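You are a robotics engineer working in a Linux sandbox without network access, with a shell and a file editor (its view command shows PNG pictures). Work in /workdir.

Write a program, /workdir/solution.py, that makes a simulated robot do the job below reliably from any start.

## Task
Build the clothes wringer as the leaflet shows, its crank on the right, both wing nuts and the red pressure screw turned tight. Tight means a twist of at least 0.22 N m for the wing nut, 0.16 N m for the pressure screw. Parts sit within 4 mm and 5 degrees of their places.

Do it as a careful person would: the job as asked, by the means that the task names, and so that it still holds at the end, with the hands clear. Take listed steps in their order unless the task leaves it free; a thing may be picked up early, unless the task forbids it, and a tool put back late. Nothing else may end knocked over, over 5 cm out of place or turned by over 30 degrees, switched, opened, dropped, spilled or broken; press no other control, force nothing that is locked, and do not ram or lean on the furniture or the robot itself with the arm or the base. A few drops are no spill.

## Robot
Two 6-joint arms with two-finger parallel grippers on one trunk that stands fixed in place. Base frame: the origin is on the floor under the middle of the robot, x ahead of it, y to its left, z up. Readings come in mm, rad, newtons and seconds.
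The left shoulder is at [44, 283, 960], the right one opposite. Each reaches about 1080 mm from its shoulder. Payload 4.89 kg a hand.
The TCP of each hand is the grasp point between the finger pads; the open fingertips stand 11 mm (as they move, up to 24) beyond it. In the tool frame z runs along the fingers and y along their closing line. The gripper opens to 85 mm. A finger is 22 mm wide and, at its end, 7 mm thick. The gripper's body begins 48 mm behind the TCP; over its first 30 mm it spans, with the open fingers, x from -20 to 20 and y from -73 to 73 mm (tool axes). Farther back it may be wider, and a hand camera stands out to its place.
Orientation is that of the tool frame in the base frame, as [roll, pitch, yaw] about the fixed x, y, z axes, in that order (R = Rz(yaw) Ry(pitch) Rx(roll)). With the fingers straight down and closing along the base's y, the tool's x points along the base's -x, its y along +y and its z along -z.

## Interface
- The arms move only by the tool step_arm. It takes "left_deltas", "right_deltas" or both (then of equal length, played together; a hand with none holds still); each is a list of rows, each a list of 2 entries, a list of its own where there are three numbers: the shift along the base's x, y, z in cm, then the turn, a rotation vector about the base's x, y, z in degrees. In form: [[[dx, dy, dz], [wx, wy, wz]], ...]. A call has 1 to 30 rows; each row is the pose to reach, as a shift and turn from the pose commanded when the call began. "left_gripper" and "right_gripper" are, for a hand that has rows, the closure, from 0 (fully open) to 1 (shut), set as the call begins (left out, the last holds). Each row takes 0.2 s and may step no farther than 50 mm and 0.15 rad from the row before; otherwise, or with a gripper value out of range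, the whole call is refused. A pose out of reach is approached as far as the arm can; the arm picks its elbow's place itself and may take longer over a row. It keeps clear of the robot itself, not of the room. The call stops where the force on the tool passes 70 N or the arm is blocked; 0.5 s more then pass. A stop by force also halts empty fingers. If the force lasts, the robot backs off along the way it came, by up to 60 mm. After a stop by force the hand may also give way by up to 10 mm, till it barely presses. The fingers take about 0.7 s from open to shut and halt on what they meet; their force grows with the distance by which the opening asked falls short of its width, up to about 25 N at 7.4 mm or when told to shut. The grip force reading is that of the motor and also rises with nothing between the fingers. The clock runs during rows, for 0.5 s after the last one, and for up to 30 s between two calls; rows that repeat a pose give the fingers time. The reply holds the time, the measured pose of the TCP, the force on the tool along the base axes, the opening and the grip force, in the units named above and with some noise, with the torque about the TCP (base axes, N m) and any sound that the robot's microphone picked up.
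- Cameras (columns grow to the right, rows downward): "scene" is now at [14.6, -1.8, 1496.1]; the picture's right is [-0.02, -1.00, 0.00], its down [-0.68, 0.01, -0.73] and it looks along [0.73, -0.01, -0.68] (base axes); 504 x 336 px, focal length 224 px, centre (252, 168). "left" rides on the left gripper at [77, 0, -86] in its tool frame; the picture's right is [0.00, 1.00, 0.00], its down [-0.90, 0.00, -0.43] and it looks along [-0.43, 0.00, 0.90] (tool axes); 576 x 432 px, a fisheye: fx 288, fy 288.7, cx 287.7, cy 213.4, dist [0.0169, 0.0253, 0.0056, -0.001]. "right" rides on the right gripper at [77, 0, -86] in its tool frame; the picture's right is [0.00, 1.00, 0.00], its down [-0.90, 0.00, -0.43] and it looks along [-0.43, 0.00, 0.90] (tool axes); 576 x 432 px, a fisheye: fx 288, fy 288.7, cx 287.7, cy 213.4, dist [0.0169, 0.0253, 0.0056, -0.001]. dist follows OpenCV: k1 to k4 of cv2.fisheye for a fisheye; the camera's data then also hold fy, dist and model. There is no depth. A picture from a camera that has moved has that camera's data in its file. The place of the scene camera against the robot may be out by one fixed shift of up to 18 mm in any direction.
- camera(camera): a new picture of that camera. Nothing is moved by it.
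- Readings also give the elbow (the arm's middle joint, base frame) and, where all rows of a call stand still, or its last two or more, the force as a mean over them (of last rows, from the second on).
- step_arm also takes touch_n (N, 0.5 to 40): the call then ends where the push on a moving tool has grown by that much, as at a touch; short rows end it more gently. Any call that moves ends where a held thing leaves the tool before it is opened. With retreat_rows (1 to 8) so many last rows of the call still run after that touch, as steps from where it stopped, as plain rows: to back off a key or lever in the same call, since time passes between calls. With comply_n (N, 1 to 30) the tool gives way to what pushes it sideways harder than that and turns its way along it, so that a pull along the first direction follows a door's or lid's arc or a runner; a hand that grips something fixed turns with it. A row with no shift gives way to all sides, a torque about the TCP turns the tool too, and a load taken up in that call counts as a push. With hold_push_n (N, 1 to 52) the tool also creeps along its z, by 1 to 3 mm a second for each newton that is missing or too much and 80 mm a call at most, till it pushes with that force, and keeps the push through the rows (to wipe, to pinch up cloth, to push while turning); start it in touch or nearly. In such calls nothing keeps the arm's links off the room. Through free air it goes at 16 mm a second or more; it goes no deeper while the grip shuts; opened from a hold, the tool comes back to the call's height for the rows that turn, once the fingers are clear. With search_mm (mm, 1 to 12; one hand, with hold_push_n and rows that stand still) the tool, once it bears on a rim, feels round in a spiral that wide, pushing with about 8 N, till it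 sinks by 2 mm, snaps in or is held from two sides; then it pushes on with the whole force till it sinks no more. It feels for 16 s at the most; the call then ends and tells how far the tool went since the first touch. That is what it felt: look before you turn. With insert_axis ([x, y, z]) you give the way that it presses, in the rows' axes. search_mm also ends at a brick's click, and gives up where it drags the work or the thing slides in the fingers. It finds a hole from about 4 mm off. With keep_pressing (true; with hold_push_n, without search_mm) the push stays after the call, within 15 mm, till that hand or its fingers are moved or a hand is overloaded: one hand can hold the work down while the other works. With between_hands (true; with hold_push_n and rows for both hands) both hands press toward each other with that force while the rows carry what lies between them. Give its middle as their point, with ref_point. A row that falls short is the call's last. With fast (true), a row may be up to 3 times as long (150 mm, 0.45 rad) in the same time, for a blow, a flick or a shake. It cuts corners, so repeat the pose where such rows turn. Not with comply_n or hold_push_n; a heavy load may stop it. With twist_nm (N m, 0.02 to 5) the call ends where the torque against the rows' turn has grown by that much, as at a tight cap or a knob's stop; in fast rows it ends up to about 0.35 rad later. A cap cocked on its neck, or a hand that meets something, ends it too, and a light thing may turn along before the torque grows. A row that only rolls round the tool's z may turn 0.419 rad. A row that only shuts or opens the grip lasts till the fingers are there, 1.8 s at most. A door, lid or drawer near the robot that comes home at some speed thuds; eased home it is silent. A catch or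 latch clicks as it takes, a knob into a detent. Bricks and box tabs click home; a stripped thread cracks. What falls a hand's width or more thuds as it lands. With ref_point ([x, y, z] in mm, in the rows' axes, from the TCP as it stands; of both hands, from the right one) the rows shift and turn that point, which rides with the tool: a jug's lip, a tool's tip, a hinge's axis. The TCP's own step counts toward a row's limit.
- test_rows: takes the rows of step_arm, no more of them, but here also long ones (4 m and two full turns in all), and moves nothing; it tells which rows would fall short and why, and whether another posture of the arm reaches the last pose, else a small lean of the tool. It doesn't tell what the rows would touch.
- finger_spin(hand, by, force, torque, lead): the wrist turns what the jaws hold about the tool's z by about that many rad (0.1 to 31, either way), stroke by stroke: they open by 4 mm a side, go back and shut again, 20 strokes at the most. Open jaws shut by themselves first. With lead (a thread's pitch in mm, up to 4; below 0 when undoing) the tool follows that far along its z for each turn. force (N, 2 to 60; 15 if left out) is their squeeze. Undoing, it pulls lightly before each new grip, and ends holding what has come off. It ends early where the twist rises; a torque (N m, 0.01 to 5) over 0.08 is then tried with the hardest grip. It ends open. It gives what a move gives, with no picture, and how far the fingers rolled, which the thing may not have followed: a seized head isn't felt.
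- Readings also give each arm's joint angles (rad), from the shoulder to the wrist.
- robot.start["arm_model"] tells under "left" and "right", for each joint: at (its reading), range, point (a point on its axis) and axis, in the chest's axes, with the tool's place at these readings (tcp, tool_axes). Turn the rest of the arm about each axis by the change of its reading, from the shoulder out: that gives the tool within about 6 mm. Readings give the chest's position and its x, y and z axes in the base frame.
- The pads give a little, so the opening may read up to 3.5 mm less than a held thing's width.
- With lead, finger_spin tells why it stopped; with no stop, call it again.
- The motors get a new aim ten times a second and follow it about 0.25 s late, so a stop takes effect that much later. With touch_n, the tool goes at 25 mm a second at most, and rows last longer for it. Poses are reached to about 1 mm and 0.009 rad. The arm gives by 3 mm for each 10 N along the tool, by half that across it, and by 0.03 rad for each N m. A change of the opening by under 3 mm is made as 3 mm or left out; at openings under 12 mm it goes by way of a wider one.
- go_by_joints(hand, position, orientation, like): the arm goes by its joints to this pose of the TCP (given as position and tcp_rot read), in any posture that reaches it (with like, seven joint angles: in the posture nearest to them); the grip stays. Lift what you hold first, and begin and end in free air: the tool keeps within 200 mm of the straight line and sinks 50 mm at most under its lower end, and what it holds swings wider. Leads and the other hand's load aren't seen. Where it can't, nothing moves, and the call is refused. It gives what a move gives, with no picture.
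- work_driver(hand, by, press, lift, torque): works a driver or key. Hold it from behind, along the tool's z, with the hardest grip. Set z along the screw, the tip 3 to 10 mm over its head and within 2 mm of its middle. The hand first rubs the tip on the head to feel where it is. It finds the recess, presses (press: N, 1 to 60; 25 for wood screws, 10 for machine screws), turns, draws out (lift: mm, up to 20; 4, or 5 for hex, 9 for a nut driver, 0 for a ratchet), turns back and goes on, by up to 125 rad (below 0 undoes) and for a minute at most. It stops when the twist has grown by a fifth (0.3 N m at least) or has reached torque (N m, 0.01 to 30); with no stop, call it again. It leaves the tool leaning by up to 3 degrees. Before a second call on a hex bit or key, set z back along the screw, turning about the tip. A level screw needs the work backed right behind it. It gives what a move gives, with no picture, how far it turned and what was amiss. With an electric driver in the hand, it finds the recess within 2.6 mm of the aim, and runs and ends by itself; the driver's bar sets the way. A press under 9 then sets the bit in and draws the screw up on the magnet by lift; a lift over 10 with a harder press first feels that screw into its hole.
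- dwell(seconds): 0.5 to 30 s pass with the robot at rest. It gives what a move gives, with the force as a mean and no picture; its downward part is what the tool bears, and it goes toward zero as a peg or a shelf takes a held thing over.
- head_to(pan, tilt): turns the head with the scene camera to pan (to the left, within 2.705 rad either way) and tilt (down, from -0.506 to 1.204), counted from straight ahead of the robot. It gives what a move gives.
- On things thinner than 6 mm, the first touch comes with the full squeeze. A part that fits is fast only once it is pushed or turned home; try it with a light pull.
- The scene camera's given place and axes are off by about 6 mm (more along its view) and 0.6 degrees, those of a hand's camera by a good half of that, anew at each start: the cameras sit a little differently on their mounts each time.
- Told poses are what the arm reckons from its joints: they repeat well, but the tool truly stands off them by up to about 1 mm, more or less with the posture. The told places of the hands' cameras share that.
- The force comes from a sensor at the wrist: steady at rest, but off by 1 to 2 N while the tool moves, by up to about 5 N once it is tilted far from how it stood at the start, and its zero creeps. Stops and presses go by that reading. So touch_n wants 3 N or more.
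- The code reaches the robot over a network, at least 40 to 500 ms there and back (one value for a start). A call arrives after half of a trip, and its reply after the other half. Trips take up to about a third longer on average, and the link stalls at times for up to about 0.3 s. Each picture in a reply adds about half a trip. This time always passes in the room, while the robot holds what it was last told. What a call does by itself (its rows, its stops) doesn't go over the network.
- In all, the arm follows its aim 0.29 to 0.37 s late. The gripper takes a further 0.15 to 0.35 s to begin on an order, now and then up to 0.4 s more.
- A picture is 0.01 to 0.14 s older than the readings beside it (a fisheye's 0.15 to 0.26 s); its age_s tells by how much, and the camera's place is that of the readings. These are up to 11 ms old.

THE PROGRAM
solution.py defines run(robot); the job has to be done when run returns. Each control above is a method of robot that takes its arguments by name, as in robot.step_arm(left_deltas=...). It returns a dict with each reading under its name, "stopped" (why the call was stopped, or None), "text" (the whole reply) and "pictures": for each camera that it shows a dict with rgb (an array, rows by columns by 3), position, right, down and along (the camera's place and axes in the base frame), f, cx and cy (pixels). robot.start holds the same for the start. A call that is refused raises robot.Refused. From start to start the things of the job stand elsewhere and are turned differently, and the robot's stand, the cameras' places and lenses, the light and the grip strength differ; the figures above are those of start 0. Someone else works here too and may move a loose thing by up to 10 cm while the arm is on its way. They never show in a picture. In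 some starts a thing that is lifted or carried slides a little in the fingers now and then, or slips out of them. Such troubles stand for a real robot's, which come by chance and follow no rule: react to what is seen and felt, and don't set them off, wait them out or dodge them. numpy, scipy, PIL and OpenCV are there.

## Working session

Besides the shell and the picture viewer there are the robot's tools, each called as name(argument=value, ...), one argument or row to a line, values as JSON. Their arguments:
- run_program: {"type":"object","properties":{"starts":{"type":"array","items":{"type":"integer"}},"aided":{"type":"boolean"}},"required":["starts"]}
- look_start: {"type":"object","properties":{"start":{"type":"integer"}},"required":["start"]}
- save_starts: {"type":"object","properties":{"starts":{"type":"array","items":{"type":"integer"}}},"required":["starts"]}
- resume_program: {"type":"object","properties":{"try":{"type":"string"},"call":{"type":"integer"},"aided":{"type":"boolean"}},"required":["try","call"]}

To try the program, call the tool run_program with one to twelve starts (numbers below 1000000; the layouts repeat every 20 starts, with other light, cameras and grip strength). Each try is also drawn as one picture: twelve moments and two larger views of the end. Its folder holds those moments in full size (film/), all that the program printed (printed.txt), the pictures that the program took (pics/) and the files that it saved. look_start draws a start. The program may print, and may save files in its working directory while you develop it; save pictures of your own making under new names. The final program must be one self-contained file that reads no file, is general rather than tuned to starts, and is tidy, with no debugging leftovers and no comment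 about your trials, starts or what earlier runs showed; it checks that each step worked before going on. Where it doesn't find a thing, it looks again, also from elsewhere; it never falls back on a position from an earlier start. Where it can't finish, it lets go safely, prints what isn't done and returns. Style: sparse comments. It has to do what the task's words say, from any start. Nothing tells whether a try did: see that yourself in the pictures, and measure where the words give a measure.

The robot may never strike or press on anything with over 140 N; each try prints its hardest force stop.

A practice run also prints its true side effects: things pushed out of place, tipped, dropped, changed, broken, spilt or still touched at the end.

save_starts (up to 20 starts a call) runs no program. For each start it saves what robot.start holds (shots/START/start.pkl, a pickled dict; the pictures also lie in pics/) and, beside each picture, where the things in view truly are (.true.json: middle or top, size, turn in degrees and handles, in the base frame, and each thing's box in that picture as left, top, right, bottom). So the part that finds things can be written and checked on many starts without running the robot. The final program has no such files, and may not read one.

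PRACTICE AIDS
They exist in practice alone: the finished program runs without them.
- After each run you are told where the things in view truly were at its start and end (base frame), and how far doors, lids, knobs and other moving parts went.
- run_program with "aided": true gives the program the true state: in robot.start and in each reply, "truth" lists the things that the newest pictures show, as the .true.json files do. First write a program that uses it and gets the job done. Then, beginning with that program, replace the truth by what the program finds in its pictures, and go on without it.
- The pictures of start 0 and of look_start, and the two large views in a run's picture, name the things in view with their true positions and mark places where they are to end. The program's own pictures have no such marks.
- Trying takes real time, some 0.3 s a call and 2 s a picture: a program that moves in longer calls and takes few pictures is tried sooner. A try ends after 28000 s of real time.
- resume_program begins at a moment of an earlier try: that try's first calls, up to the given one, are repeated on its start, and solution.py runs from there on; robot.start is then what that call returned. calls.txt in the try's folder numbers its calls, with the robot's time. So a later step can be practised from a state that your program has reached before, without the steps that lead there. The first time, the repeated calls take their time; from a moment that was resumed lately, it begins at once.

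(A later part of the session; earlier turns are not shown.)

```bash
cd /workdir; cat > truth.py <<'E'
import json,glob
def things(s):
    out=[]
    for c in ('scene','left','right'):
        for t in json.load(open(f'shots/{s}/pics/000_{c}.true.json'))['things']:
            if not any(o['name']==t['name'] and o.get('centre')==t.get('centre') for o in out): out.append(t)
    return out
if __name__=='__main__':
    names=['wringer parts board','wringer frame','drip pan','wooden bearing','brass bearing','crank roller','plain roller','leaf spring','top bar','feed board','wing nut','pressure screw']
    for n in names:
        print(n)
        for s in range(20):
            print('  ',s,' | '.join(f"{[int(v) for v in t['centre']]} yaw {t['yaw']:.0f} tilt {t['tilt']} z{[int(v) for v in t['foot_top_z']]}" for t in things(s) if t['name']==n))
    for s in range(20):
        print(s,[t['name'] for t in things(s) if t['name'] not in names])
E
python3 truth.py
```

```text
wringer parts board
   0 [767, -9, 764] yaw -90 tilt 0 z[740, 789]
   1 
   2 
   3 
   4 
   5 
   6 [781, -11, 764] yaw -89 tilt 0 z[740, 789]
   7 [871, 114, 764] yaw -91 tilt 0 z[740, 789]
   8 
   9 [729, 12, 764] yaw -90 tilt 0 z[740, 789]
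   10 [877, 104, 764] yaw -89 tilt 0 z[740, 789]
   11 [875, 40, 764] yaw -90 tilt 0 z[740, 789]
   12 
   13 
   14 [782, -46, 764] yaw -89 tilt 0 z[740, 789]
   15 [725, 40, 764] yaw -90 tilt 0 z[740, 789]
   16 
   17 
   18 
   19 
wringer frame
   0 [827, -9, 855] yaw -90 tilt 0 z[749, 961]
   1 [932, 14, 855] yaw -89 tilt 0 z[749, 961]
   2 [785, 92, 855] yaw -91 tilt 0 z[749, 961]
   3 [835, 40, 855] yaw -90 tilt 0 z[749, 961]
   4 [947, -58, 855] yaw -90 tilt 0 z[749, 961]
   5 [985, -140, 855] yaw -91 tilt 0 z[749, 961]
   6 [841, -11, 855] yaw -89 tilt 0 z[749, 961]
   7 [931, 113, 855] yaw -91 tilt 0 z[749, 961]
   8 [948, 54, 855] yaw -90 tilt 0 z[749, 961]
   9 [789, 12, 855] yaw -90 tilt 0 z[749, 961]
   10 [937, 105, 855] yaw -89 tilt 0 z[749, 961]
   11 [935, 40, 855] yaw -90 tilt 0 z[749, 961]
   12 [835, 90, 855] yaw -90 tilt 0 z[749, 961]
   13 [889, 6, 855] yaw -90 tilt 0 z[749, 961]
   14 [842, -45, 855] yaw -89 tilt 0 z[749, 961]
   15 [785, 40, 855] yaw -90 tilt 0 z[749, 961]
   16 [831, 11, 855] yaw -90 tilt 0 z[749, 961]
   17 [839, -72, 855] yaw -90 tilt 0 z[749, 961]
   18 [841, 43, 855] yaw -90 tilt 0 z[749, 961]
   19 [935, -10, 855] yaw -90 tilt 0 z[749, 961]
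drip pan
   0 [759, 398, 753] yaw 0 tilt 11 z[740, 767]
   1 [756, 376, 756] yaw -175 tilt 0 z[749, 764]
   2 [706, 445, 756] yaw -1 tilt 0 z[749, 764]
   3 [783, 425, 756] yaw -19 tilt 0 z[749, 764]
   4 [861, 294, 756] yaw 0 tilt 0 z[749, 764]
   5 [890, 215, 756] yaw -5 tilt 0 z[749, 764]
   6 [753, 373, 756] yaw -20 tilt 0 z[749, 764]
   7 [833, 491, 756] yaw 169 tilt 0 z[749, 764]
   8 [927, 426, 756] yaw 24 tilt 0 z[749, 764]
   9 [785, 361, 756] yaw 5 tilt 0 z[749, 764]
   10 [847, 456, 756] yaw 1 tilt 0 z[749, 764]
   11 [816, 403, 756] yaw 173 tilt 0 z[749, 764]
   12 [750, 442, 756] yaw 0 tilt 0 z[749, 764]
   13 [828, 389, 756] yaw -15 tilt 0 z[749, 764]
   14 [735, 307, 756] yaw 7 tilt 0 z[749, 764]
   15 [728, 393, 756] yaw 179 tilt 0 z[749, 764]
   16 [782, 365, 756] yaw -178 tilt 0 z[749, 764]
   17 [755, 280, 756] yaw 0 tilt 0 z[749, 764]
   18 [712, 432, 756] yaw 19 tilt 0 z[749, 764]
   19 [934, 384, 756] yaw 17 tilt 9 z[740, 772]
wooden bearing
   0 [870, 250, 760] yaw -57 tilt 0 z[749, 771] | [723, 9, 760] yaw 97 tilt 0 z[749, 771]
   1 [810, 151, 760] yaw 9 tilt 0 z[749, 771] | [832, 27, 760] yaw 168 tilt 0 z[749, 771]
   2 [547, 230, 755] yaw -145 tilt 25 z[740, 771] | [603, 174, 760] yaw -96 tilt 0 z[749, 771]
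   3 [591, 211, 751] yaw -110 tilt 0 z[740, 762] | [711, -26, 760] yaw 72 tilt 0 z[749, 771]
   4 [789, 40, 760] yaw -159 tilt 0 z[749, 771] | [786, -119, 760] yaw 52 tilt 0 z[749, 771]
   5 [847, -52, 760] yaw 106 tilt 0 z[749, 771] | [848, -240, 760] yaw -161 tilt 0 z[749, 771]
   6 [664, 75, 760] yaw -133 tilt 0 z[749, 771] | [700, 20, 760] yaw 10 tilt 0 z[749, 771]
   7 [707, -35, 760] yaw -128 tilt 0 z[749, 771] | [719, 203, 760] yaw 152 tilt 0 z[749, 771]
   8 [760, 173, 760] yaw -44 tilt 0 z[749, 771] | [841, 151, 760] yaw -19 tilt 0 z[749, 771]
   9 [659, -41, 760] yaw -142 tilt 0 z[749, 771] | [596, 132, 760] yaw -30 tilt 0 z[749, 771]
   10 [738, 241, 760] yaw 38 tilt 0 z[749, 771] | [782, 80, 760] yaw 61 tilt 0 z[749, 771]
   11 [814, -47, 760] yaw -39 tilt 0 z[749, 771] | [717, 140, 760] yaw 137 tilt 0 z[749, 771]
   12 [590, 71, 751] yaw -94 tilt 0 z[740, 762] | [603, 145, 758] yaw 121 tilt 26 z[740, 775]
   13 [729, 122, 760] yaw -9 tilt 0 z[749, 771] | [771, 25, 760] yaw -130 tilt 0 z[749, 771]
   14 [606, -40, 756] yaw -180 tilt 29 z[740, 772] | [620, 60, 760] yaw -94 tilt 0 z[749, 771]
   15 [570, 159, 760] yaw -81 tilt 0 z[749, 771] | [543, 34, 751] yaw 64 tilt 0 z[740, 762]
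   16 [668, 43, 760] yaw 146 tilt 0 z[749, 771] | [596, -14, 757] yaw -137 tilt 22 z[740, 774]
   17 [593, 93, 751] yaw 22 tilt 0 z[740, 762] | [597, 13, 755] yaw -149 tilt 24 z[740, 771]
   18 [664, 139, 760] yaw 138 tilt 0 z[749, 771] | [602, 83, 755] yaw 135 tilt 25 z[740, 771]
   19 [802, 398, 751] yaw 179 tilt 0 z[740, 762] | [827, -149, 760] yaw 4 tilt 0 z[749, 771]
brass bearing
   0 [614, -161, 763] yaw -123 tilt 0 z[749, 777] | [588, 15, 758] yaw -113 tilt 24 z[740, 776]
   1 [806, -94, 763] yaw 85 tilt 0 z[749, 777] | [679, -25, 753] yaw -165 tilt 90 z[740, 765]
   2 [686, 138, 763] yaw 167 tilt 0 z[749, 777] | [611, 57, 763] yaw -173 tilt 0 z[749, 777]
   3 [711, -90, 763] yaw 77 tilt 0 z[749, 777] | [660, 151, 763] yaw 142 tilt 0 z[749, 777]
   4 [815, -213, 763] yaw 0 tilt 0 z[749, 777] | [838, -100, 763] yaw 75 tilt 0 z[749, 777]
   5 [765, -40, 763] yaw 65 tilt 0 z[749, 777] | [776, -292, 763] yaw 0 tilt 0 z[749, 777]
   6 [629, -121, 763] yaw -52 tilt 0 z[749, 777] | [592, 79, 754] yaw -120 tilt 0 z[740, 768]
   7 [753, -32, 763] yaw 92 tilt 0 z[749, 777] | [785, 185, 763] yaw -132 tilt 0 z[749, 777]
   8 [695, 18, 754] yaw 74 tilt 0 z[740, 768] | [691, 94, 754] yaw -135 tilt 0 z[740, 768]
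   9 [616, 83, 763] yaw 32 tilt 0 z[749, 777] | [542, -113, 754] yaw -78 tilt 0 z[740, 768]
   10 [791, 205, 763] yaw 168 tilt 0 z[749, 777] | [784, -46, 763] yaw -34 tilt 0 z[749, 777]
   11 [833, 71, 763] yaw 85 tilt 0 z[749, 777] | [693, 13, 754] yaw 103 tilt 0 z[740, 768]
   12 [736, 133, 763] yaw -172 tilt 0 z[749, 777] | [595, -25, 758] yaw -63 tilt 24 z[740, 776]
   13 [643, -24, 754] yaw -140 tilt 0 z[740, 768] | [768, -46, 763] yaw -15 tilt 0 z[749, 777]
   14 [798, -200, 763] yaw 5 tilt 0 z[749, 777] | [669, 55, 763] yaw 104 tilt 0 z[749, 777]
   15 [622, -107, 763] yaw 1 tilt 0 z[749, 777] | [537, -115, 754] yaw 92 tilt 0 z[740, 768]
   16 [737, -56, 763] yaw -1 tilt 0 z[749, 777] | [613, 100, 763] yaw 166 tilt 0 z[749, 777]
   17 [589, -89, 753] yaw -169 tilt 90 z[740, 765] | [654, -141, 763] yaw 156 tilt 0 z[749, 777]
   18 [593, 11, 754] yaw -68 tilt 0 z[740, 768] | [592, -179, 754] yaw -122 tilt 0 z[740, 768]
   19 [839, -107, 763] yaw 96 tilt 0 z[749, 777] | [694, 16, 758] yaw -14 tilt 25 z[740, 776]
crank roller
   0 [771, -241, 771] yaw 0 tilt 90 z[752, 790]
   1 [879, -219, 771] yaw 1 tilt 90 z[752, 790]
   2 [726, -139, 771] yaw -1 tilt 90 z[752, 790]
   3 [779, -192, 771] yaw 0 tilt 90 z[752, 790]
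   4 [892, -289, 771] yaw 0 tilt 90 z[752, 790]
   5 [923, -370, 771] yaw -1 tilt 90 z[752, 790]
   6 [788, -243, 771] yaw 1 tilt 90 z[752, 790]
   7 [872, -118, 771] yaw -1 tilt 90 z[752, 790]
   8 [893, -177, 771] yaw 0 tilt 90 z[752, 790]
   9 [733, -219, 771] yaw 0 tilt 90 z[752, 790]
   10 [885, -127, 771] yaw 1 tilt 90 z[752, 790]
   11 [879, -192, 771] yaw 0 tilt 90 z[752, 790]
   12 [779, -142, 771] yaw 0 tilt 90 z[752, 790]
   13 [832, -225, 771] yaw 0 tilt 90 z[752, 790]
   14 [790, -278, 771] yaw 1 tilt 90 z[752, 790]
   15 [729, -192, 771] yaw 0 tilt 90 z[752, 790]
   16 [776, -220, 771] yaw 0 tilt 90 z[752, 790]
   17 [783, -304, 771] yaw 0 tilt 90 z[752, 790]
   18 [785, -189, 771] yaw 0 tilt 90 z[752, 790]
   19 [879, -242, 771] yaw 0 tilt 90 z[752, 790]
plain roller
   0 [689, 299, 768] yaw 172 tilt 0 z[749, 787]
   1 [844, 287, 771] yaw 1 tilt 11 z[749, 793]
   2 [705, 367, 771] yaw -1 tilt 11 z[749, 793]
   3 [750, 314, 771] yaw 0 tilt 11 z[749, 793]
   4 [861, 216, 771] yaw 0 tilt 11 z[749, 793]
   5 [907, 136, 771] yaw -1 tilt 11 z[749, 793]
   6 [753, 262, 771] yaw 1 tilt 11 z[749, 793]
   7 [850, 388, 771] yaw -1 tilt 11 z[749, 793]
   8 [863, 328, 771] yaw 0 tilt 11 z[749, 793]
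   9 [704, 286, 771] yaw 0 tilt 11 z[749, 793]
   10 [849, 378, 771] yaw 1 tilt 11 z[749, 793]
   11 [850, 314, 771] yaw 0 tilt 11 z[749, 793]
   12 [750, 364, 771] yaw 0 tilt 11 z[749, 793]
   13 [806, 281, 771] yaw 0 tilt 11 z[749, 793]
   14 [752, 227, 771] yaw 1 tilt 11 z[749, 793]
   15 [700, 314, 771] yaw 0 tilt 11 z[749, 793]
   16 [746, 285, 771] yaw 0 tilt 11 z[749, 793]
   17 [755, 202, 771] yaw 0 tilt 11 z[749, 793]
   18 [756, 317, 771] yaw 0 tilt 11 z[749, 793]
   19 [848, 277, 769] yaw -172 tilt 11 z[744, 794]
leaf spring
   0 [737, -284, 761] yaw 0 tilt 0 z[749, 773]
   1 [845, -262, 761] yaw 1 tilt 0 z[749, 773]
   2 [691, -182, 761] yaw -1 tilt 0 z[749, 773]
   3 [745, -235, 761] yaw 0 tilt 0 z[749, 773]
   4 [858, -333, 761] yaw 0 tilt 0 z[749, 773]
   5 [888, -412, 761] yaw -1 tilt 0 z[749, 773]
   6 [754, -287, 761] yaw 1 tilt 0 z[749, 773]
   7 [837, -161, 761] yaw -1 tilt 0 z[749, 773]
   8 [858, -221, 761] yaw 0 tilt 0 z[749, 773]
   9 [699, -263, 761] yaw 0 tilt 0 z[749, 773]
   10 [851, -171, 761] yaw 1 tilt 0 z[749, 773]
   11 [845, -235, 761] yaw 0 tilt 0 z[749, 773]
   12 [745, -185, 761] yaw 0 tilt 0 z[749, 773]
   13 [797, -268, 761] yaw 0 tilt 0 z[749, 773]
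   14 [756, -322, 761] yaw 1 tilt 0 z[749, 773]
   15 [678, -271, 761] yaw -177 tilt 0 z[749, 773]
   16 [741, -264, 761] yaw 0 tilt 0 z[749, 773]
   17 [749, -347, 761] yaw 0 tilt 0 z[749, 773]
   18 [751, -232, 761] yaw 0 tilt 0 z[749, 773]
   19 [845, -285, 761] yaw 0 tilt 0 z[749, 773]
top bar
   0 [683, 188, 766] yaw -7 tilt 0 z[756, 776]
   1 [839, 208, 766] yaw 1 tilt 0 z[756, 776]
   2 [699, 288, 766] yaw -1 tilt 0 z[756, 776]
   3 [816, 231, 766] yaw 1 tilt 3 z[749, 783]
   4 [887, 139, 766] yaw 174 tilt 0 z[756, 776]
   5 [847, 77, 766] yaw 1 tilt 0 z[756, 776]
   6 [749, 183, 766] yaw 1 tilt 0 z[756, 776]
   7 [844, 309, 766] yaw -1 tilt 0 z[756, 776]
   8 [858, 249, 766] yaw 0 tilt 0 z[756, 776]
   9 [703, 223, 766] yaw -177 tilt 0 z[756, 776]
   10 [845, 299, 766] yaw 1 tilt 0 z[756, 776]
   11 [895, 242, 766] yaw -2 tilt 0 z[756, 776]
   12 [745, 285, 766] yaw 0 tilt 0 z[756, 776]
   13 [800, 202, 766] yaw 0 tilt 0 z[756, 776]
   14 [749, 148, 766] yaw 1 tilt 0 z[756, 776]
   15 [695, 235, 766] yaw 0 tilt 0 z[756, 776]
   16 [741, 206, 766] yaw 0 tilt 0 z[756, 776]
   17 [750, 123, 766] yaw 0 tilt 0 z[756, 776]
   18 [751, 238, 766] yaw 0 tilt 0 z[756, 776]
   19 [845, 185, 766] yaw 0 tilt 0 z[756, 776]
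feed board
   0 [801, -359, 766] yaw -4 tilt 0 z[756, 777]
   1 [846, -337, 766] yaw 1 tilt 0 z[756, 777]
   2 [672, -300, 761] yaw 13 tilt 9 z[740, 783]
   3 [704, -330, 766] yaw -158 tilt 0 z[756, 777]
   4 [926, -440, 764] yaw 168 tilt 19 z[740, 787]
   5 [891, -508, 766] yaw 172 tilt 0 z[756, 777]
   6 [755, -362, 766] yaw 1 tilt 0 z[756, 777]
   7 [836, -236, 766] yaw -1 tilt 0 z[756, 777]
   8 [885, -304, 766] yaw -168 tilt 0 z[756, 777]
   9 [643, -325, 766] yaw 4 tilt 0 z[756, 777]
   10 [821, -299, 761] yaw -22 tilt 14 z[740, 783]
   11 [861, -329, 766] yaw 166 tilt 0 z[756, 777]
   12 [776, -306, 761] yaw 150 tilt 5 z[740, 781]
   13 [802, -384, 760] yaw 3 tilt 21 z[740, 780]
   14 [796, -453, 756] yaw 179 tilt 12 z[740, 772]
   15 [687, -377, 750] yaw 180 tilt 0 z[740, 761]
   16 [675, -319, 766] yaw 2 tilt 0 z[756, 777]
   17 [748, -422, 766] yaw 0 tilt 0 z[756, 777]
   18 [675, -359, 759] yaw 147 tilt 3 z[743, 775]
   19 [930, -346, 766] yaw 4 tilt 3 z[748, 783]
wing nut
   0 [658, 53, 755] yaw -17 tilt 115 z[744, 766] | [640, -62, 755] yaw 125 tilt 115 z[744, 766]
   1 [722, 92, 755] yaw 112 tilt 115 z[744, 766] | [783, -37, 755] yaw 84 tilt 115 z[744, 766]
   2 [623, 117, 755] yaw 66 tilt 115 z[744, 766] | [545, 64, 747] yaw 35 tilt 89 z[734, 760]
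   3 [730, 84, 755] yaw -122 tilt 115 z[744, 766] | [674, 40, 755] yaw -80 tilt 115 z[744, 766]
   4 [714, -12, 748] yaw 164 tilt 85 z[734, 762] | [711, -80, 748] yaw -24 tilt 90 z[735, 761]
   5 [804, -175, 759] yaw -1 tilt 0 z[749, 770]
   6 [610, 4, 748] yaw 132 tilt 82 z[733, 764] | [734, -66, 755] yaw -105 tilt 115 z[744, 766]
   7 [801, 134, 755] yaw -75 tilt 115 z[744, 766] | [700, 86, 750] yaw -103 tilt 158 z[738, 763]
   8 [768, 74, 759] yaw 0 tilt 0 z[749, 770] | [820, 24, 755] yaw -4 tilt 115 z[744, 766]
   9 [571, 39, 755] yaw -101 tilt 118 z[742, 768] | [577, -59, 755] yaw -11 tilt 115 z[744, 766]
   10 [690, 115, 747] yaw 49 tilt 90 z[740, 755] | [697, 20, 746] yaw -128 tilt 115 z[735, 757]
   11 [721, 65, 755] yaw 93 tilt 115 z[744, 766] | [750, -34, 755] yaw 166 tilt 115 z[744, 766]
   12 [670, 135, 755] yaw -107 tilt 115 z[744, 766] | [647, 79, 755] yaw 35 tilt 115 z[744, 766]
   13 [703, 57, 755] yaw 114 tilt 115 z[744, 766] | [698, -58, 755] yaw -23 tilt 115 z[744, 766]
   14 [604, 12, 747] yaw -73 tilt 90 z[735, 760] | [676, -26, 756] yaw -117 tilt 90 z[744, 769]
   15 [631, 60, 755] yaw -30 tilt 115 z[744, 766] | [605, 0, 759] yaw 0 tilt 0 z[749, 770]
   16 [593, 41, 747] yaw -155 tilt 90 z[735, 760] | [702, -7, 755] yaw 77 tilt 115 z[744, 766]
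   17 [721, -12, 755] yaw 26 tilt 115 z[744, 766] | [708, -73, 755] yaw 174 tilt 115 z[744, 766]
   18 [720, 51, 755] yaw -90 tilt 115 z[744, 766] | [669, -28, 755] yaw -75 tilt 115 z[744, 766]
   19 [755, 43, 755] yaw -96 tilt 115 z[744, 766] | [737, -65, 755] yaw 38 tilt 115 z[744, 766]
pressure screw
   0 [691, -148, 758] yaw -145 tilt 90 z[749, 767]
   1 [728, -140, 758] yaw 18 tilt 90 z[749, 767]
   2 [669, 36, 758] yaw 63 tilt 90 z[749, 767]
   3 [624, -110, 758] yaw 13 tilt 90 z[749, 767]
   4 [695, -166, 749] yaw 60 tilt 81 z[731, 767]
   5 [749, -213, 753] yaw -1 tilt 90 z[737, 768]
   6 [670, -165, 758] yaw -20 tilt 90 z[749, 767]
   7 [752, 54, 758] yaw 86 tilt 90 z[749, 767]
   8 [737, -41, 758] yaw 158 tilt 90 z[749, 767]
   9 [609, -98, 780] yaw 0 tilt 0 z[754, 807]
   10 [872, -53, 758] yaw -177 tilt 90 z[749, 767]
   11 [698, -111, 758] yaw 84 tilt 90 z[749, 767]
   12 [697, -58, 758] yaw -5 tilt 90 z[749, 767]
   13 [763, -135, 758] yaw -166 tilt 90 z[749, 767]
   14 [604, -139, 750] yaw 161 tilt 81 z[731, 769]
   15 [569, -57, 758] yaw 169 tilt 90 z[749, 767]
   16 [592, -102, 750] yaw 18 tilt 79 z[729, 770]
   17 [653, -215, 758] yaw -84 tilt 90 z[749, 767]
   18 [720, -69, 758] yaw -69 tilt 90 z[749, 767]
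   19 [722, -144, 758] yaw -139 tilt 90 z[749, 767]
0 ['red mailer left inner wall']
1 ['red mailer left inner wall', 'red mailer left front ear']
2 ['red mailer left inner wall', 'red mailer left wall top']
3 ['red mailer left inner wall', 'red mailer left wall top']
4 []
5 []
6 ['red mailer left inner wall']
7 []
8 []
9 ['red mailer left inner wall']
10 []
11 []
12 ['red mailer left inner wall', 'red mailer left wall top']
13 ['red mailer left inner wall', 'red mailer left wall top']
14 ['red mailer left inner wall']
15 ['red mailer left inner wall']
16 ['red mailer left inner wall', 'red mailer left wall top']
17 ['red mailer left inner wall', 'red mailer left wall top']
18 ['red mailer left inner wall']
19 []
```

```bash
cd /workdir; python3 -c "
import cv2,numpy as np
for k in range(2):
    ims=[cv2.resize(cv2.imread(f'shots/{s}/pics/000_scene.png')[60:250,110:400],None,fx=2.2,fy=2.2,interpolation=cv2.INTER_CUBIC) for s in range(k*9,k*9+9)]
    cv2.imwrite(f'tmp/m{k}.png',np.vstack([np.hstack(ims[i*3:i*3+3]) for i in range(3)]))
"
```

```text
(no output)
```

View /workdir/tmp/m0.png

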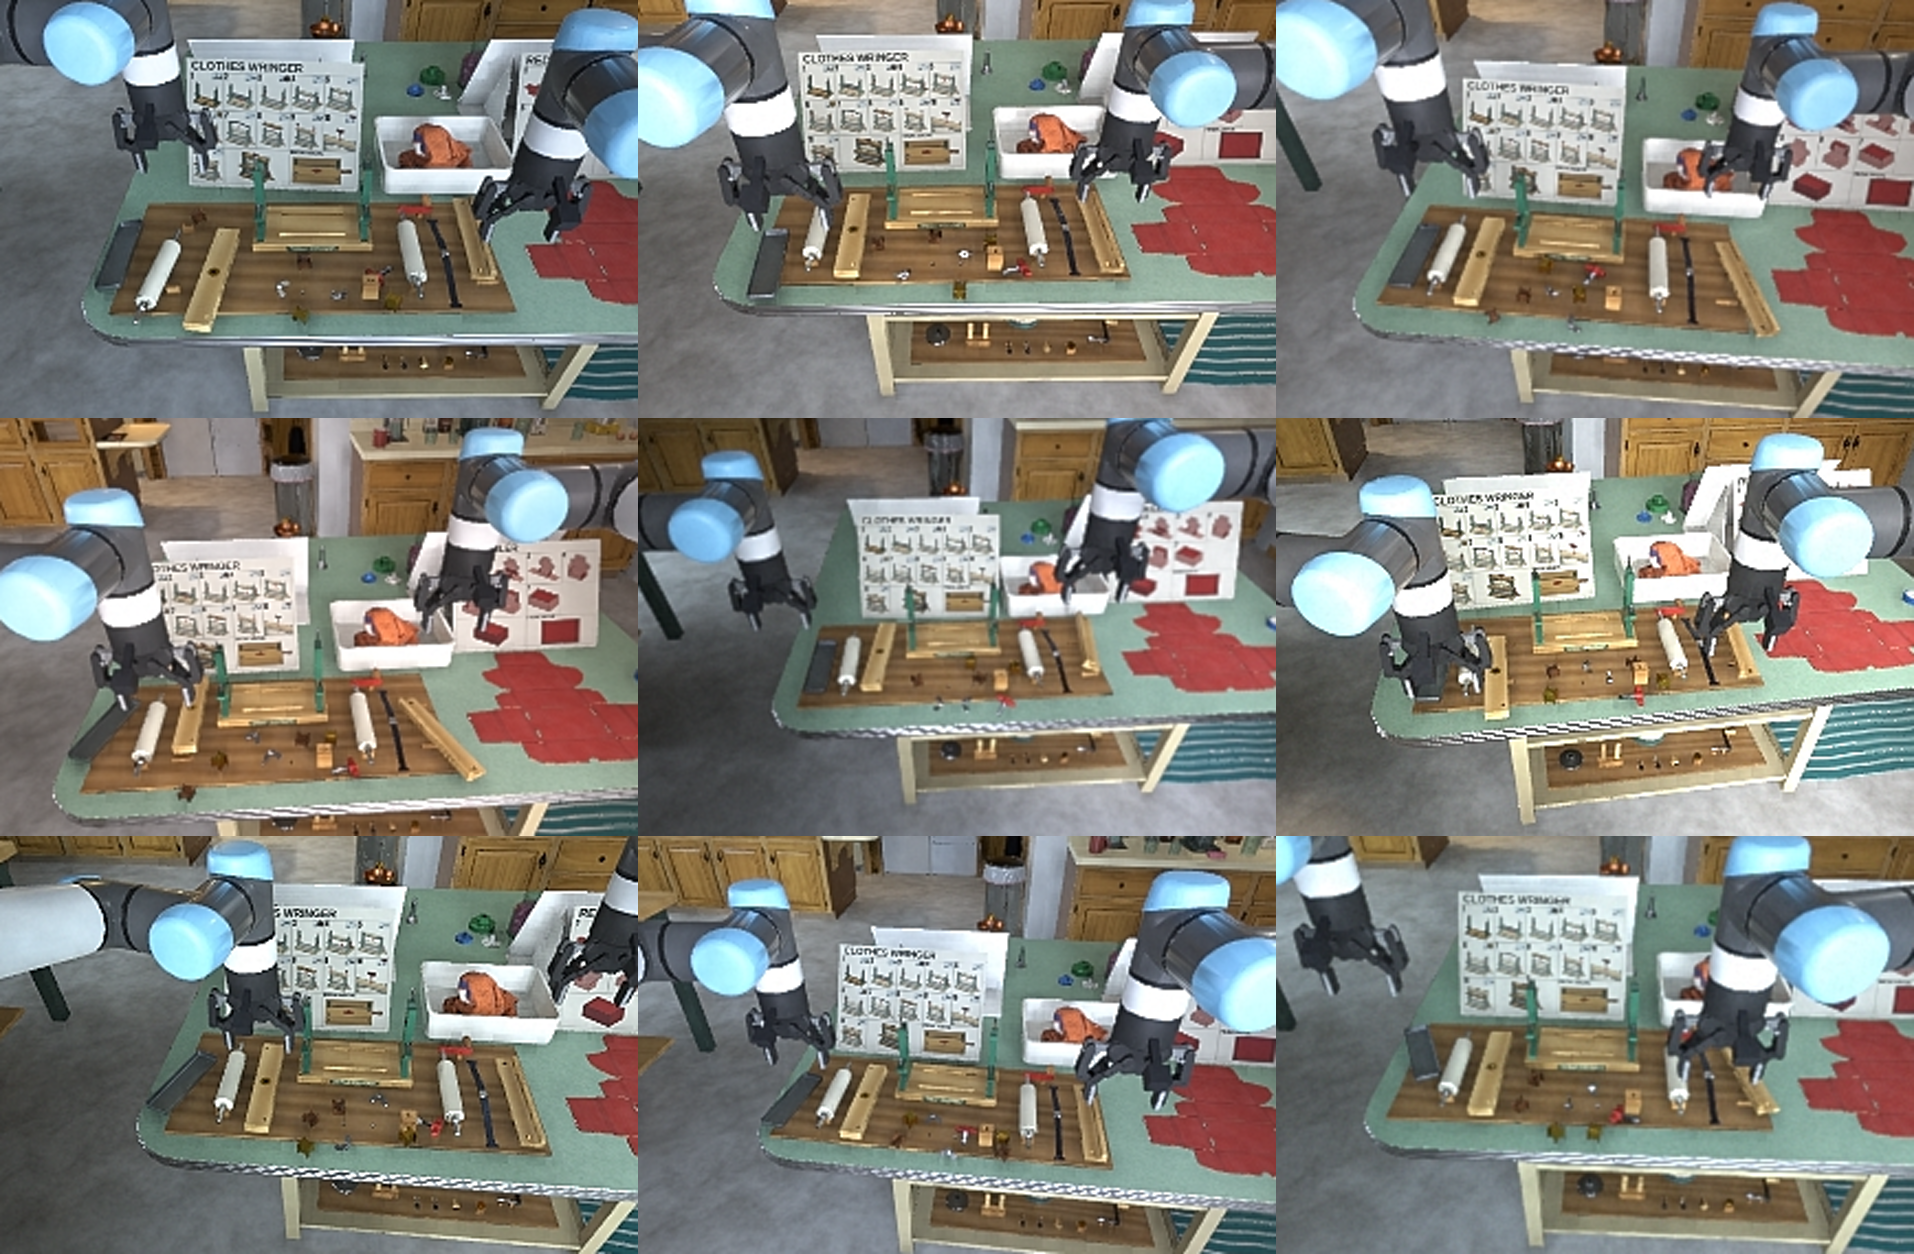

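```bash
cd /workdir; cat > kin.py <<'E'
import numpy as np,pickle
from scipy.spatial.transform import Rotation as Rot
def load(s): return pickle.load(open(f'shots/{s}/start.pkl','rb'))
def fk(m,q,chest=np.array([0,0,960.])):
    p=np.array(m['tcp'],float); R=np.array(m['tool_axes'],float).T
    for i in range(6,-1,-1):
        a=np.array(m['axis'][i],float)
        if not a.any(): continue
        Q=Rot.from_rotvec(a/np.linalg.norm(a)*(q[i]-m['at'][i])).as_matrix(); o=np.array(m['point'][i])
        p=o+Q@(p-o); R=Q@R
    return p+chest,R
if __name__=='__main__':
    d=load(0); c=d['pictures']['scene']
    def ray(u,v): return c['along']+c['right']*(u-c['cx'])/c['f']+c['down']*(v-c['cy'])/c['f']
    for u,v in [(196.2,143.7),(272.5,147)]:
        r=ray(u,v); print(c['position']+r*(740-c['position'][2])/r[2])
    for u,v in [(195,86.7),(275.3,88.7)]:
        r=ray(u,v)
        for z in (900,950,1000): print(c['position']+r*(z-c['position'][2])/r[2])
    for s in (1,5,9):
        e=load(s)
        for h in ('left','right'):
            p,R=fk(d['arm_model'][h],e['arm_model'][h]['at']); print(p,e[h+'_position'],Rot.from_matrix(R).as_euler('xyz'))
E
python3 kin.py
```

```text
[1039.35912331  294.82342782  740.        ]
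[1001.38987811 -132.5061055   740.        ]
[1438.7332518   341.43495502  900.        ]
[1319.27902836  312.64490678  950.        ]
[1199.82480493  283.85485855 1000.        ]
[1398.87414894 -174.08214911  900.        ]
[1282.76324901 -159.6313733   950.        ]
[1166.65234908 -145.1805975  1000.        ]
[ 521.23768531  206.34322465 1070.126872  ] [521.4, 206.2, 1070.0] [ 3.14139986e+00 -6.17739059e-04  3.14152269e+00]
[ 647.93675975 -267.03125576 1012.30101439] [647.9, -266.9, 1012.4] [ 3.14154848e+00 -5.23376387e-04 -3.14144308e+00]
[ 547.06431598  121.37610214 1016.56286662] [546.8, 121.4, 1016.5] [3.14151508e+00 1.73662594e-03 3.14029309e+00]
[ 549.24817831 -322.98586817 1043.3942222 ] [549.3, -323.1, 1043.5] [-3.14133002e+00 -3.62756552e-04  3.14157222e+00]
[ 675.31871302  356.68132131 1010.4298708 ] [675.5, 356.5, 1010.3] [-3.14101762e+00 -1.10164537e-03  3.14064259e+00]
[ 555.97607632 -251.82172728 1098.84999741] [555.9, -251.7, 1099.0] [-3.14150800e+00  3.55036775e-04  3.14069222e+00]
```

```bash
cd /workdir; mkdir -p dev; cat > dev/x0.py <<'E'
import time, pickle
import numpy as np
from scipy.spatial.transform import Rotation as Rot

def rv(v): return Rot.from_rotvec(np.asarray(v,float)).as_matrix()
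def rx(d): return rv([np.radians(d),0,0])
def ry(d): return rv([0,np.radians(d),0])
def rz(d): return rv([0,0,np.radians(d)])
DOWN=np.diag([-1.,1,-1])
CAM=np.array([77.,0,-86])
class Arm:
    def __init__(s,robot,side):
        s.robot,s.side=robot,side
        s.take(robot.start); s.sync()
    def take(s,r):
        s.r=r
        s.mp=np.array(r[s.side+'_position']); s.mR=Rot.from_euler('xyz',r[s.side+'_tcp_rot']).as_matrix()
        s.f=np.array(r[s.side+'_contact_force']); s.w=r[s.side+'_gripper_width']
    def sync(s): s.p,s.R=s.mp.copy(),s.mR.copy()
    def go(s,p=None,R=None,mm=40,rad=0.13,grip=None,hold=0,**kw):
        p=s.p if p is None else np.array(p,float); R=s.R if R is None else R
        p0,R0=s.p,s.R
        w=Rot.from_matrix(R@R0.T).as_rotvec()
        n=max(1,int(np.ceil(max(np.linalg.norm(p-p0)/mm,np.linalg.norm(w)/rad))))
        poses=[(p0+(p-p0)*k/n,rv(w*k/n)@R0) for k in range(1,n+1)]+[(p,R)]*hold
        while poses:
            part,poses=poses[:30],poses[30:]
            rows=[[list((a-s.p)/10),list(np.degrees(Rot.from_matrix(b@s.R.T).as_rotvec()))] for a,b in part]
            args={s.side+'_deltas':rows}
            if grip is not None: args[s.side+'_gripper']=grip
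            r=s.robot.step_arm(**args,**kw); s.take(r); s.p,s.R=part[-1]
            if r['stopped']: print('STOP',r['stopped']); s.sync(); break
        return r
    def pic(s,name=None):
        r=s.robot.camera(camera=s.side)
        if name: pickle.dump(r,open(name+'.pkl','wb'))
        return r
E
cat > dev/e1.py <<'E'
def run(robot):
    L=Arm(robot,'left')
    t=time.time()
    r=L.go([700,213,1120]); print(r['text'],list(r.keys()),list(r['pictures'].keys()),time.time()-t)
    for cam,pitch in [([930,210,1060],40),([930,76,1060],40),([920,-50,1060],40),([950,220,1010],30),([935,30,1030],25)]:
        R=ry(-pitch)@DOWN
        r=L.go(np.array(cam)-R@CAM,R,hold=2); print(L.p,L.mp,r['stopped'],time.time()-t)
        r=L.pic(); 
    print(r['text'],list(r.keys()))
E
cat dev/x0.py dev/e1.py > solution.py
```

```text
(no output)
```

run_program(
  starts=[0],
  aided=true,
)

```text
start 0: the program ran to its end; ended at 15 s after 11 calls; force stops 0; side effects: none; picture: runs/003_start0/film.png
truly, at the start (base frame, mm): wringer frame middle [827.0, -9.0, 855.0], turned -90.0 degrees; drip pan middle [759.0, 398.0, 753.0], turned 0.0 degrees; wooden bearing middle [870.0, 250.0, 760.0], turned -57.0 degrees; brass bearing middle [614.0, -161.0, 763.0], turned -123.0 degrees; wooden bearing middle [723.0, 9.0, 760.0], turned 97.0 degrees; brass bearing middle [588.0, 15.0, 758.0], turned -113.0 degrees; crank roller middle [771.0, -241.0, 771.0], turned 0.0 degrees; plain roller middle [689.0, 299.0, 768.0], turned 172.0 degrees; leaf spring middle [737.0, -284.0, 761.0], turned 0.0 degrees; top bar middle [683.0, 188.0, 766.0], turned -7.0 degrees; feed board middle [801.0, -359.0, 766.0], turned -4.0 degrees; wing nut middle [658.0, 53.0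, 755.0], turned -17.0 degrees; wing nut middle [640.0, -62.0, 755.0], turned 125.0 degrees; pressure screw middle [691.0, -148.0, 758.0], turned -145.0 degrees; wringer parts board middle [767.0, -9.0, 764.0], turned -90.0 degrees; red mailer left inner wall middle [740.0, -508.0, 741.0], turned to 0.0 degrees (shut 90.0, open 0.0)
truly, at the end (base frame, mm): wringer frame middle [827.0, -9.0, 855.0], turned -90.0 degrees; drip pan middle [759.0, 398.0, 753.0], turned 0.0 degrees; wooden bearing middle [870.0, 250.0, 760.0], turned -57.0 degrees; brass bearing middle [614.0, -161.0, 763.0], turned -123.0 degrees; wooden bearing middle [723.0, 9.0, 760.0], turned 97.0 degrees; brass bearing middle [588.0, 15.0, 758.0], turned -113.0 degrees; crank roller middle [771.0, -241.0, 771.0], turned 0.0 degrees; plain roller middle [689.0, 299.0, 768.0], turned 172.0 degrees; leaf spring middle [737.0, -284.0, 761.0], turned 0.0 degrees; top bar middle [683.0, 188.0, 766.0], turned -7.0 degrees; feed board middle [801.0, -359.0, 766.0], turned -4.0 degrees; wing nut middle [658.0, 53.0, 755.0], turned -17.0 degrees; wing nut middle [640.0, -62.0, 755.0], turned 125.0 degrees; pressure screw middle [691.0, -148.0, 758.0], turned -145.0 degrees; leaflet middle [1090.0, 80.0, 873.0], turned -94.0 degrees; leaflet middle [1321.0, 90.0, 873.0], turned 90.0 degrees
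truly, parts that move: red mailer left inner wall turns from 90 (shut) to 0 (open) degrees: 0 at the start, 0 to 0 on the way, 0 at the end; red mailer left front ear turns from 90 (shut) to 0 (open) degrees: -0 at the start, -0 to -0 on the way, -0 at the end
time: 1.4
left_position: [699.9, 212.9, 1119.9]
left_tcp_rot: [3.142, -0.002, -3.141]
left_contact_force: [-0.1, 0.0, 0.3]
left_wrist_torque: [0.0, -0.01, -0.02]
left_gripper_width: 85.3
left_grip_force: 0.0
left_joint angles: [0.112, 0.405, 0.0, 1.136, 1.541, 1.571, 0.112]
left_elbow: [226.0, 394.1, 1351.0]
right_position: [528.7, -298.1, 1019.6]
right_tcp_rot: [3.14, 0.0, -3.138]
right_contact_force: [0.2, 0.2, 0.0]
right_wrist_torque: [-0.03, 0.03, 0.0]
right_gripper_width: 85.3
right_grip_force: 0.0
right_joint angles: [-0.026, -0.016, 0.0, 1.908, 1.892, 1.569, -0.03]
right_elbow: [53.1, -413.0, 1385.2]
left joints allow a turn about the tool's z of: [3.142, -2.793]
chest position: [-0.0, -0.1, 960.0]
chest axes: [[1.0, 0.0, -0.0001], [0.0, 1.0, 0.0], [0.0001, 0.0, 1.0]]
head pan, tilt: [-0.017, 0.747] ['stopped', 'text', 'time', 'left_position', 'left_tcp_rot', 'left_contact_force', 'left_wrist_torque', 'left_gripper_width', 'left_grip_force', 'left_joint angles', 'left_elbow', 'right_position', 'right_tcp_rot', 'right_contact_force', 'right_wrist_torque', 'right_gripper_width', 'right_grip_force', 'right_joint angles', 'right_elbow', "left joints allow a turn about the tool's z of", 'chest position', 'chest axes', 'head pan, tilt', 'truth', 'pictures'] [] 0.7818081378936768
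[1044.26515655  210.         1043.61482384] [1043.9  209.9 1044. ] None 2.3841049671173096
[1044.26515655   76.         1043.61482384] [1042.5  122.5 1043.1] None 4.658679962158203
[1034.26515655  -50.         1043.61482384] [1039.9  111.7 1043. ] None 6.654472827911377
[1059.68395609  220.          974.02181527] [1064.8  381.8  972.6] None 8.801075458526611
[1041.13087011   30.          984.59913647] [1050.7  259.2  979.8] None 11.611121654510498
taken ['stopped', 'text', 'taken', 'truth', 'pictures']
```

```bash
cd /workdir; ls runs/003_start0 runs/003_start0/pics; cat runs/003_start0/calls.txt | cut -c1-300; python3 -c "
import cv2,numpy as np,glob
f=sorted(glob.glob('runs/003_start0/pics/*left.png'))
print(f)
ims=[cv2.resize(cv2.imread(x)[::-1,::-1],None,fx=1.6,fy=1.6,interpolation=cv2.INTER_CUBIC) for x in f[-5:-1]]
cv2.imwrite('tmp/a.png',np.vstack([np.hstack(ims[:2]),np.hstack(ims[2:])]))
"
```

```text
runs/003_start0:
calls.txt
film
film.png
pics
printed.txt
solution.py

runs/003_start0/pics:
000_left.json
000_left.png
000_right.json
000_right.png
000_scene.json
000_scene.png
003_left.json
003_left.png
006_left.json
006_left.png
008_left.json
008_left.png
011_left.json
011_left.png
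013_left.json
013_left.png
1 1.4 s step_arm
2 4.6 s step_arm
3 4.7 s camera
4 7.1 s step_arm
5 7.3 s camera
6 9.3 s step_arm
7 9.4 s camera
8 12.2 s step_arm
9 12.3 s camera
10 14.9 s step_arm
11 15.1 s camera
['runs/003_start0/pics/000_left.png', 'runs/003_start0/pics/003_left.png', 'runs/003_start0/pics/006_left.png', 'runs/003_start0/pics/008_left.png', 'runs/003_start0/pics/011_left.png', 'runs/003_start0/pics/013_left.png']
```

View /workdir/tmp/a.png

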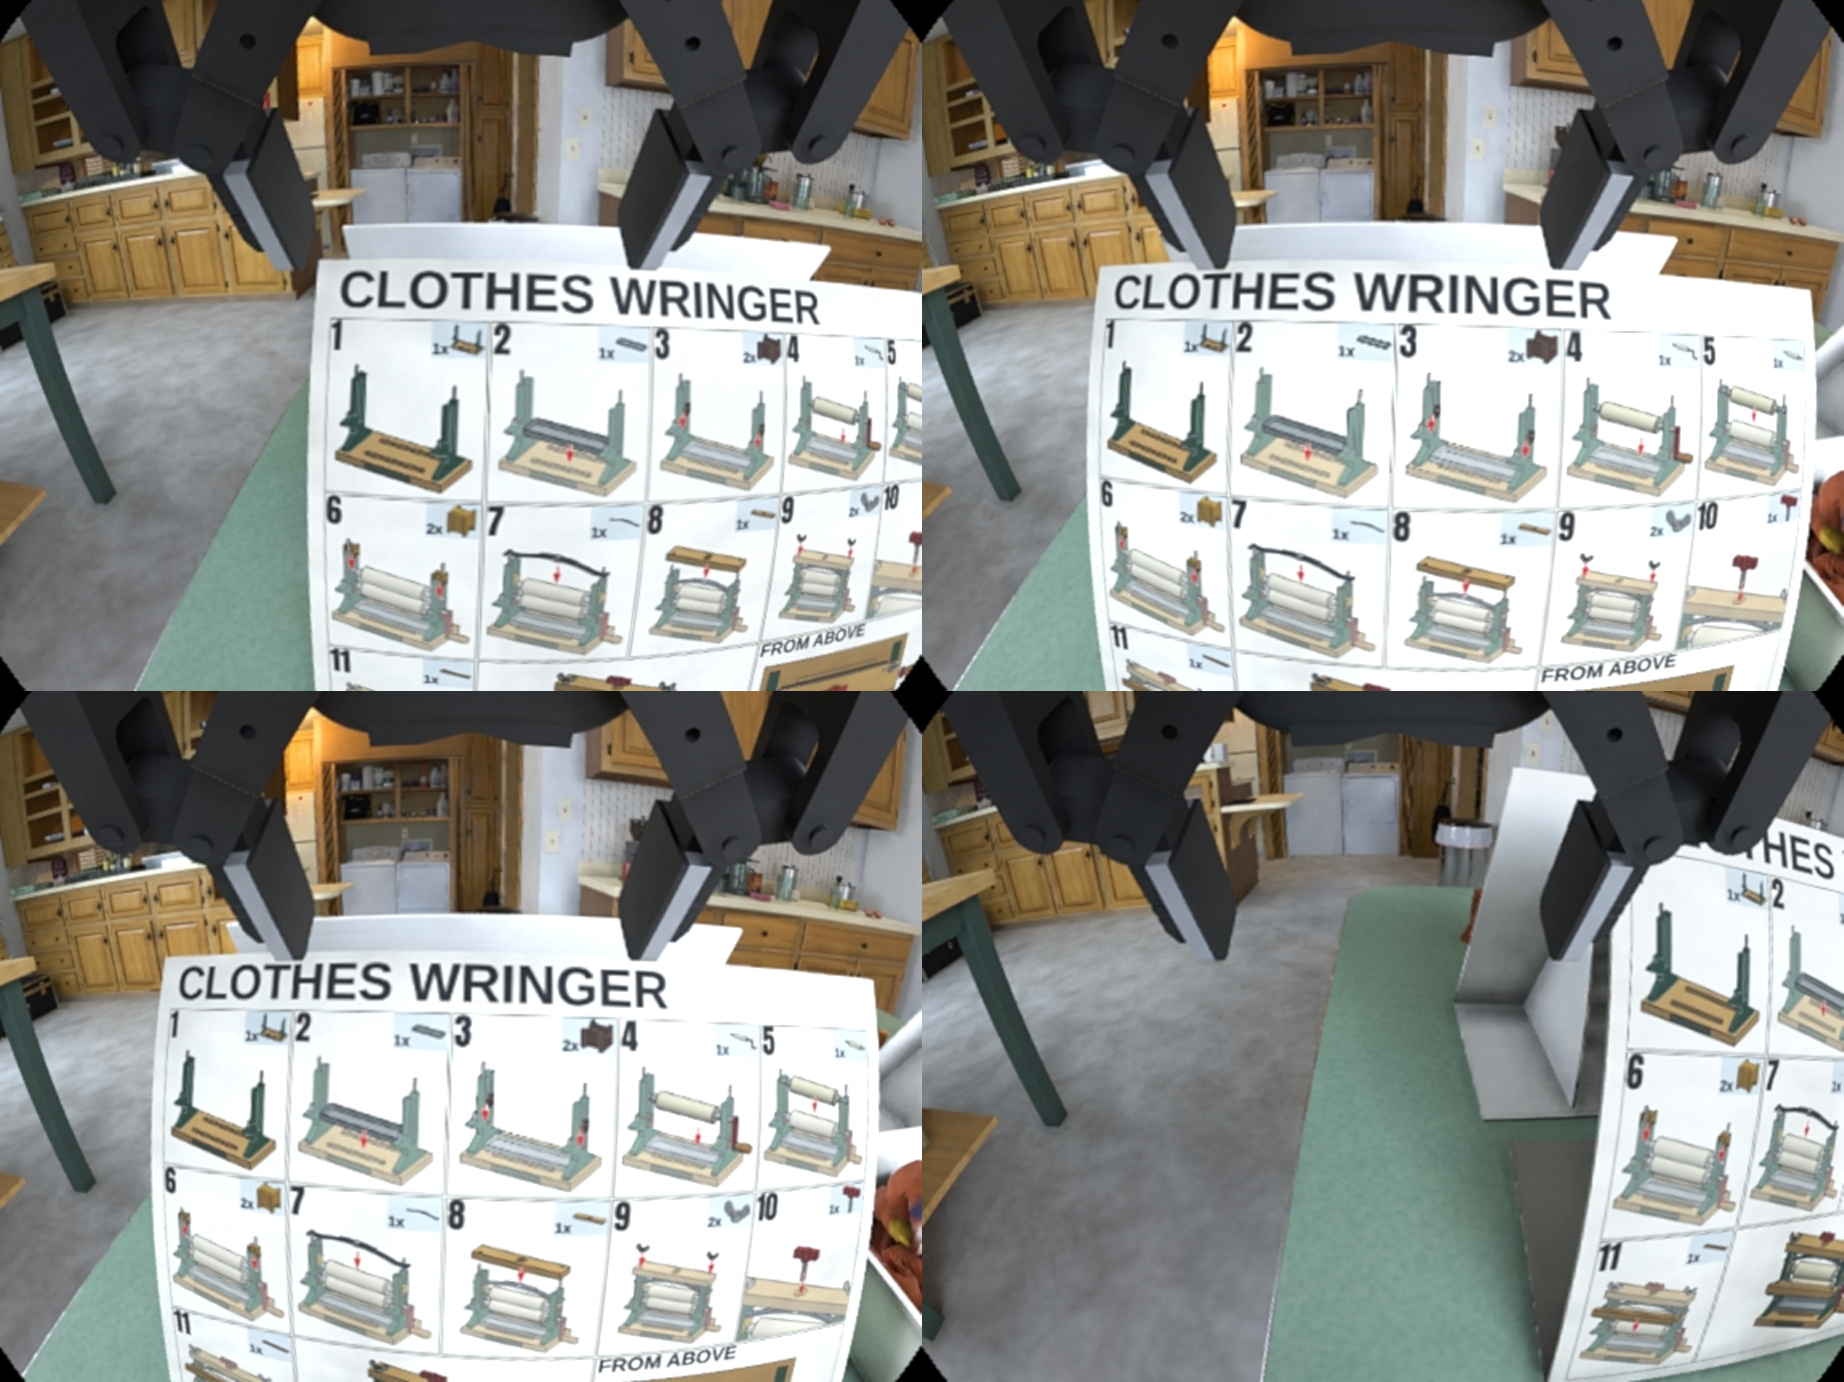

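```bash
cd /workdir; cat > dev/x0.py <<'E'
import time, pickle
import numpy as np
from scipy.spatial.transform import Rotation as Rot

def rv(v): return Rot.from_rotvec(np.asarray(v,float)).as_matrix()
def rx(d): return rv([np.radians(d),0,0])
def ry(d): return rv([0,np.radians(d),0])
def rz(d): return rv([0,0,np.radians(d)])
DOWN=np.diag([-1.,1,-1])
CAM=np.array([77.,0,-86])
ALONG=np.array([-0.4311,0,0.9023])
class Arm:
    def __init__(s,robot,side):
        s.robot,s.side=robot,side
        s.take(robot.start); s.sync()
    def take(s,r):
        s.r=r
        s.mp=np.array(r[s.side+'_position']); s.mR=Rot.from_euler('xyz',r[s.side+'_tcp_rot']).as_matrix()
        s.f=np.array(r[s.side+'_contact_force']); s.w=r[s.side+'_gripper_width']; s.q=np.array(r[s.side+'_joint angles'])
    def sync(s): s.p,s.R=s.mp.copy(),s.mR.copy()
    def go(s,p=None,R=None,mm=40,rad=0.13,grip=None,hold=0,**kw):
        p=s.p if p is None else np.array(p,float); R=s.R if R is None else R
        p0,R0=s.p,s.R
        w=Rot.from_matrix(R@R0.T).as_rotvec()
        n=max(1,int(np.ceil(max(np.linalg.norm(p-p0)/mm,np.linalg.norm(w)/rad))))
        poses=[(p0+(p-p0)*k/n,rv(w*k/n)@R0) for k in range(1,n+1)]+[(p,R)]*hold
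        while poses:
            part,poses=poses[:30],poses[30:]
            rows=[[list((a-s.p)/10),list(np.degrees(Rot.from_matrix(b@s.R.T).as_rotvec()))] for a,b in part]
            args={s.side+'_deltas':rows}
            if grip is not None: args[s.side+'_gripper']=grip
            r=s.robot.step_arm(**args,**kw); s.take(r); s.p,s.R=part[-1]
            if r['stopped']: print('STOP',r['stopped']); s.sync(); break
            if np.linalg.norm(s.p-s.mp)>5:
                print('SHORT',s.p,s.mp,[l for l in r['text'].split('\n') if not l.startswith(('left_','right_','chest','head','time'))]); s.sync(); break
        return r
    def pic(s,name=None):
        r=s.robot.camera(camera=s.side)
        if name:
            r=dict(r); r['reading']={k:v for k,v in s.r.items() if k not in('pictures','truth')}
            pickle.dump(r,open(name+'.pkl','wb'))
        return r
    def look(s,at,dist,R,name,up=0):
        d=R@ry(up)@ALONG
        s.go(np.array(at)-dist*d-R@CAM,R,hold=2)
        return s.pic(name)
def find(r,name): return [t for t in r['truth'] if t['name']==name]
E
cat > dev/e1.py <<'E'
def run(robot):
    L=Arm(robot,'left'); Rr=Arm(robot,'right')
    L.go([700,213,1120]); Rr.go([500,-400,1100])
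    c=np.array([1052,101,873.]); u=np.array([0.34,0,0.94]); v=np.array([0.07,1,0])
    k=0
    for b,pitch in ((50,45),(-25,30),(-95,18)):
        for a in ((150,50,-50,-130) if b!=-25 else (-130,-50,50,150)):
            L.look(c+a*v+b*u,165 if b>-90 else 200,ry(-pitch)@DOWN,f'leaf{k}',up=10); k+=1
    print(L.p,L.mp)
E
cat dev/x0.py dev/e1.py > solution.py; python3 -c "
import json
for t in json.load(open('runs/003_start0/pics/003_left.json')).items(): print(t)"
```

```text
('position', [929.5, 210.2, 1059.9])
('right', [-0.0014, 1.0, -0.0025])
('down', [0.414, 0.0028, 0.9103])
('along', [0.9103, 0.0003, -0.414])
('f', 288.0)
('cx', 287.7)
('cy', 213.4)
('fy', 288.7)
('dist', [0.0169, 0.0253, 0.0056, -0.001])
('model', 'fisheye')
('age_s', 0.22)
```

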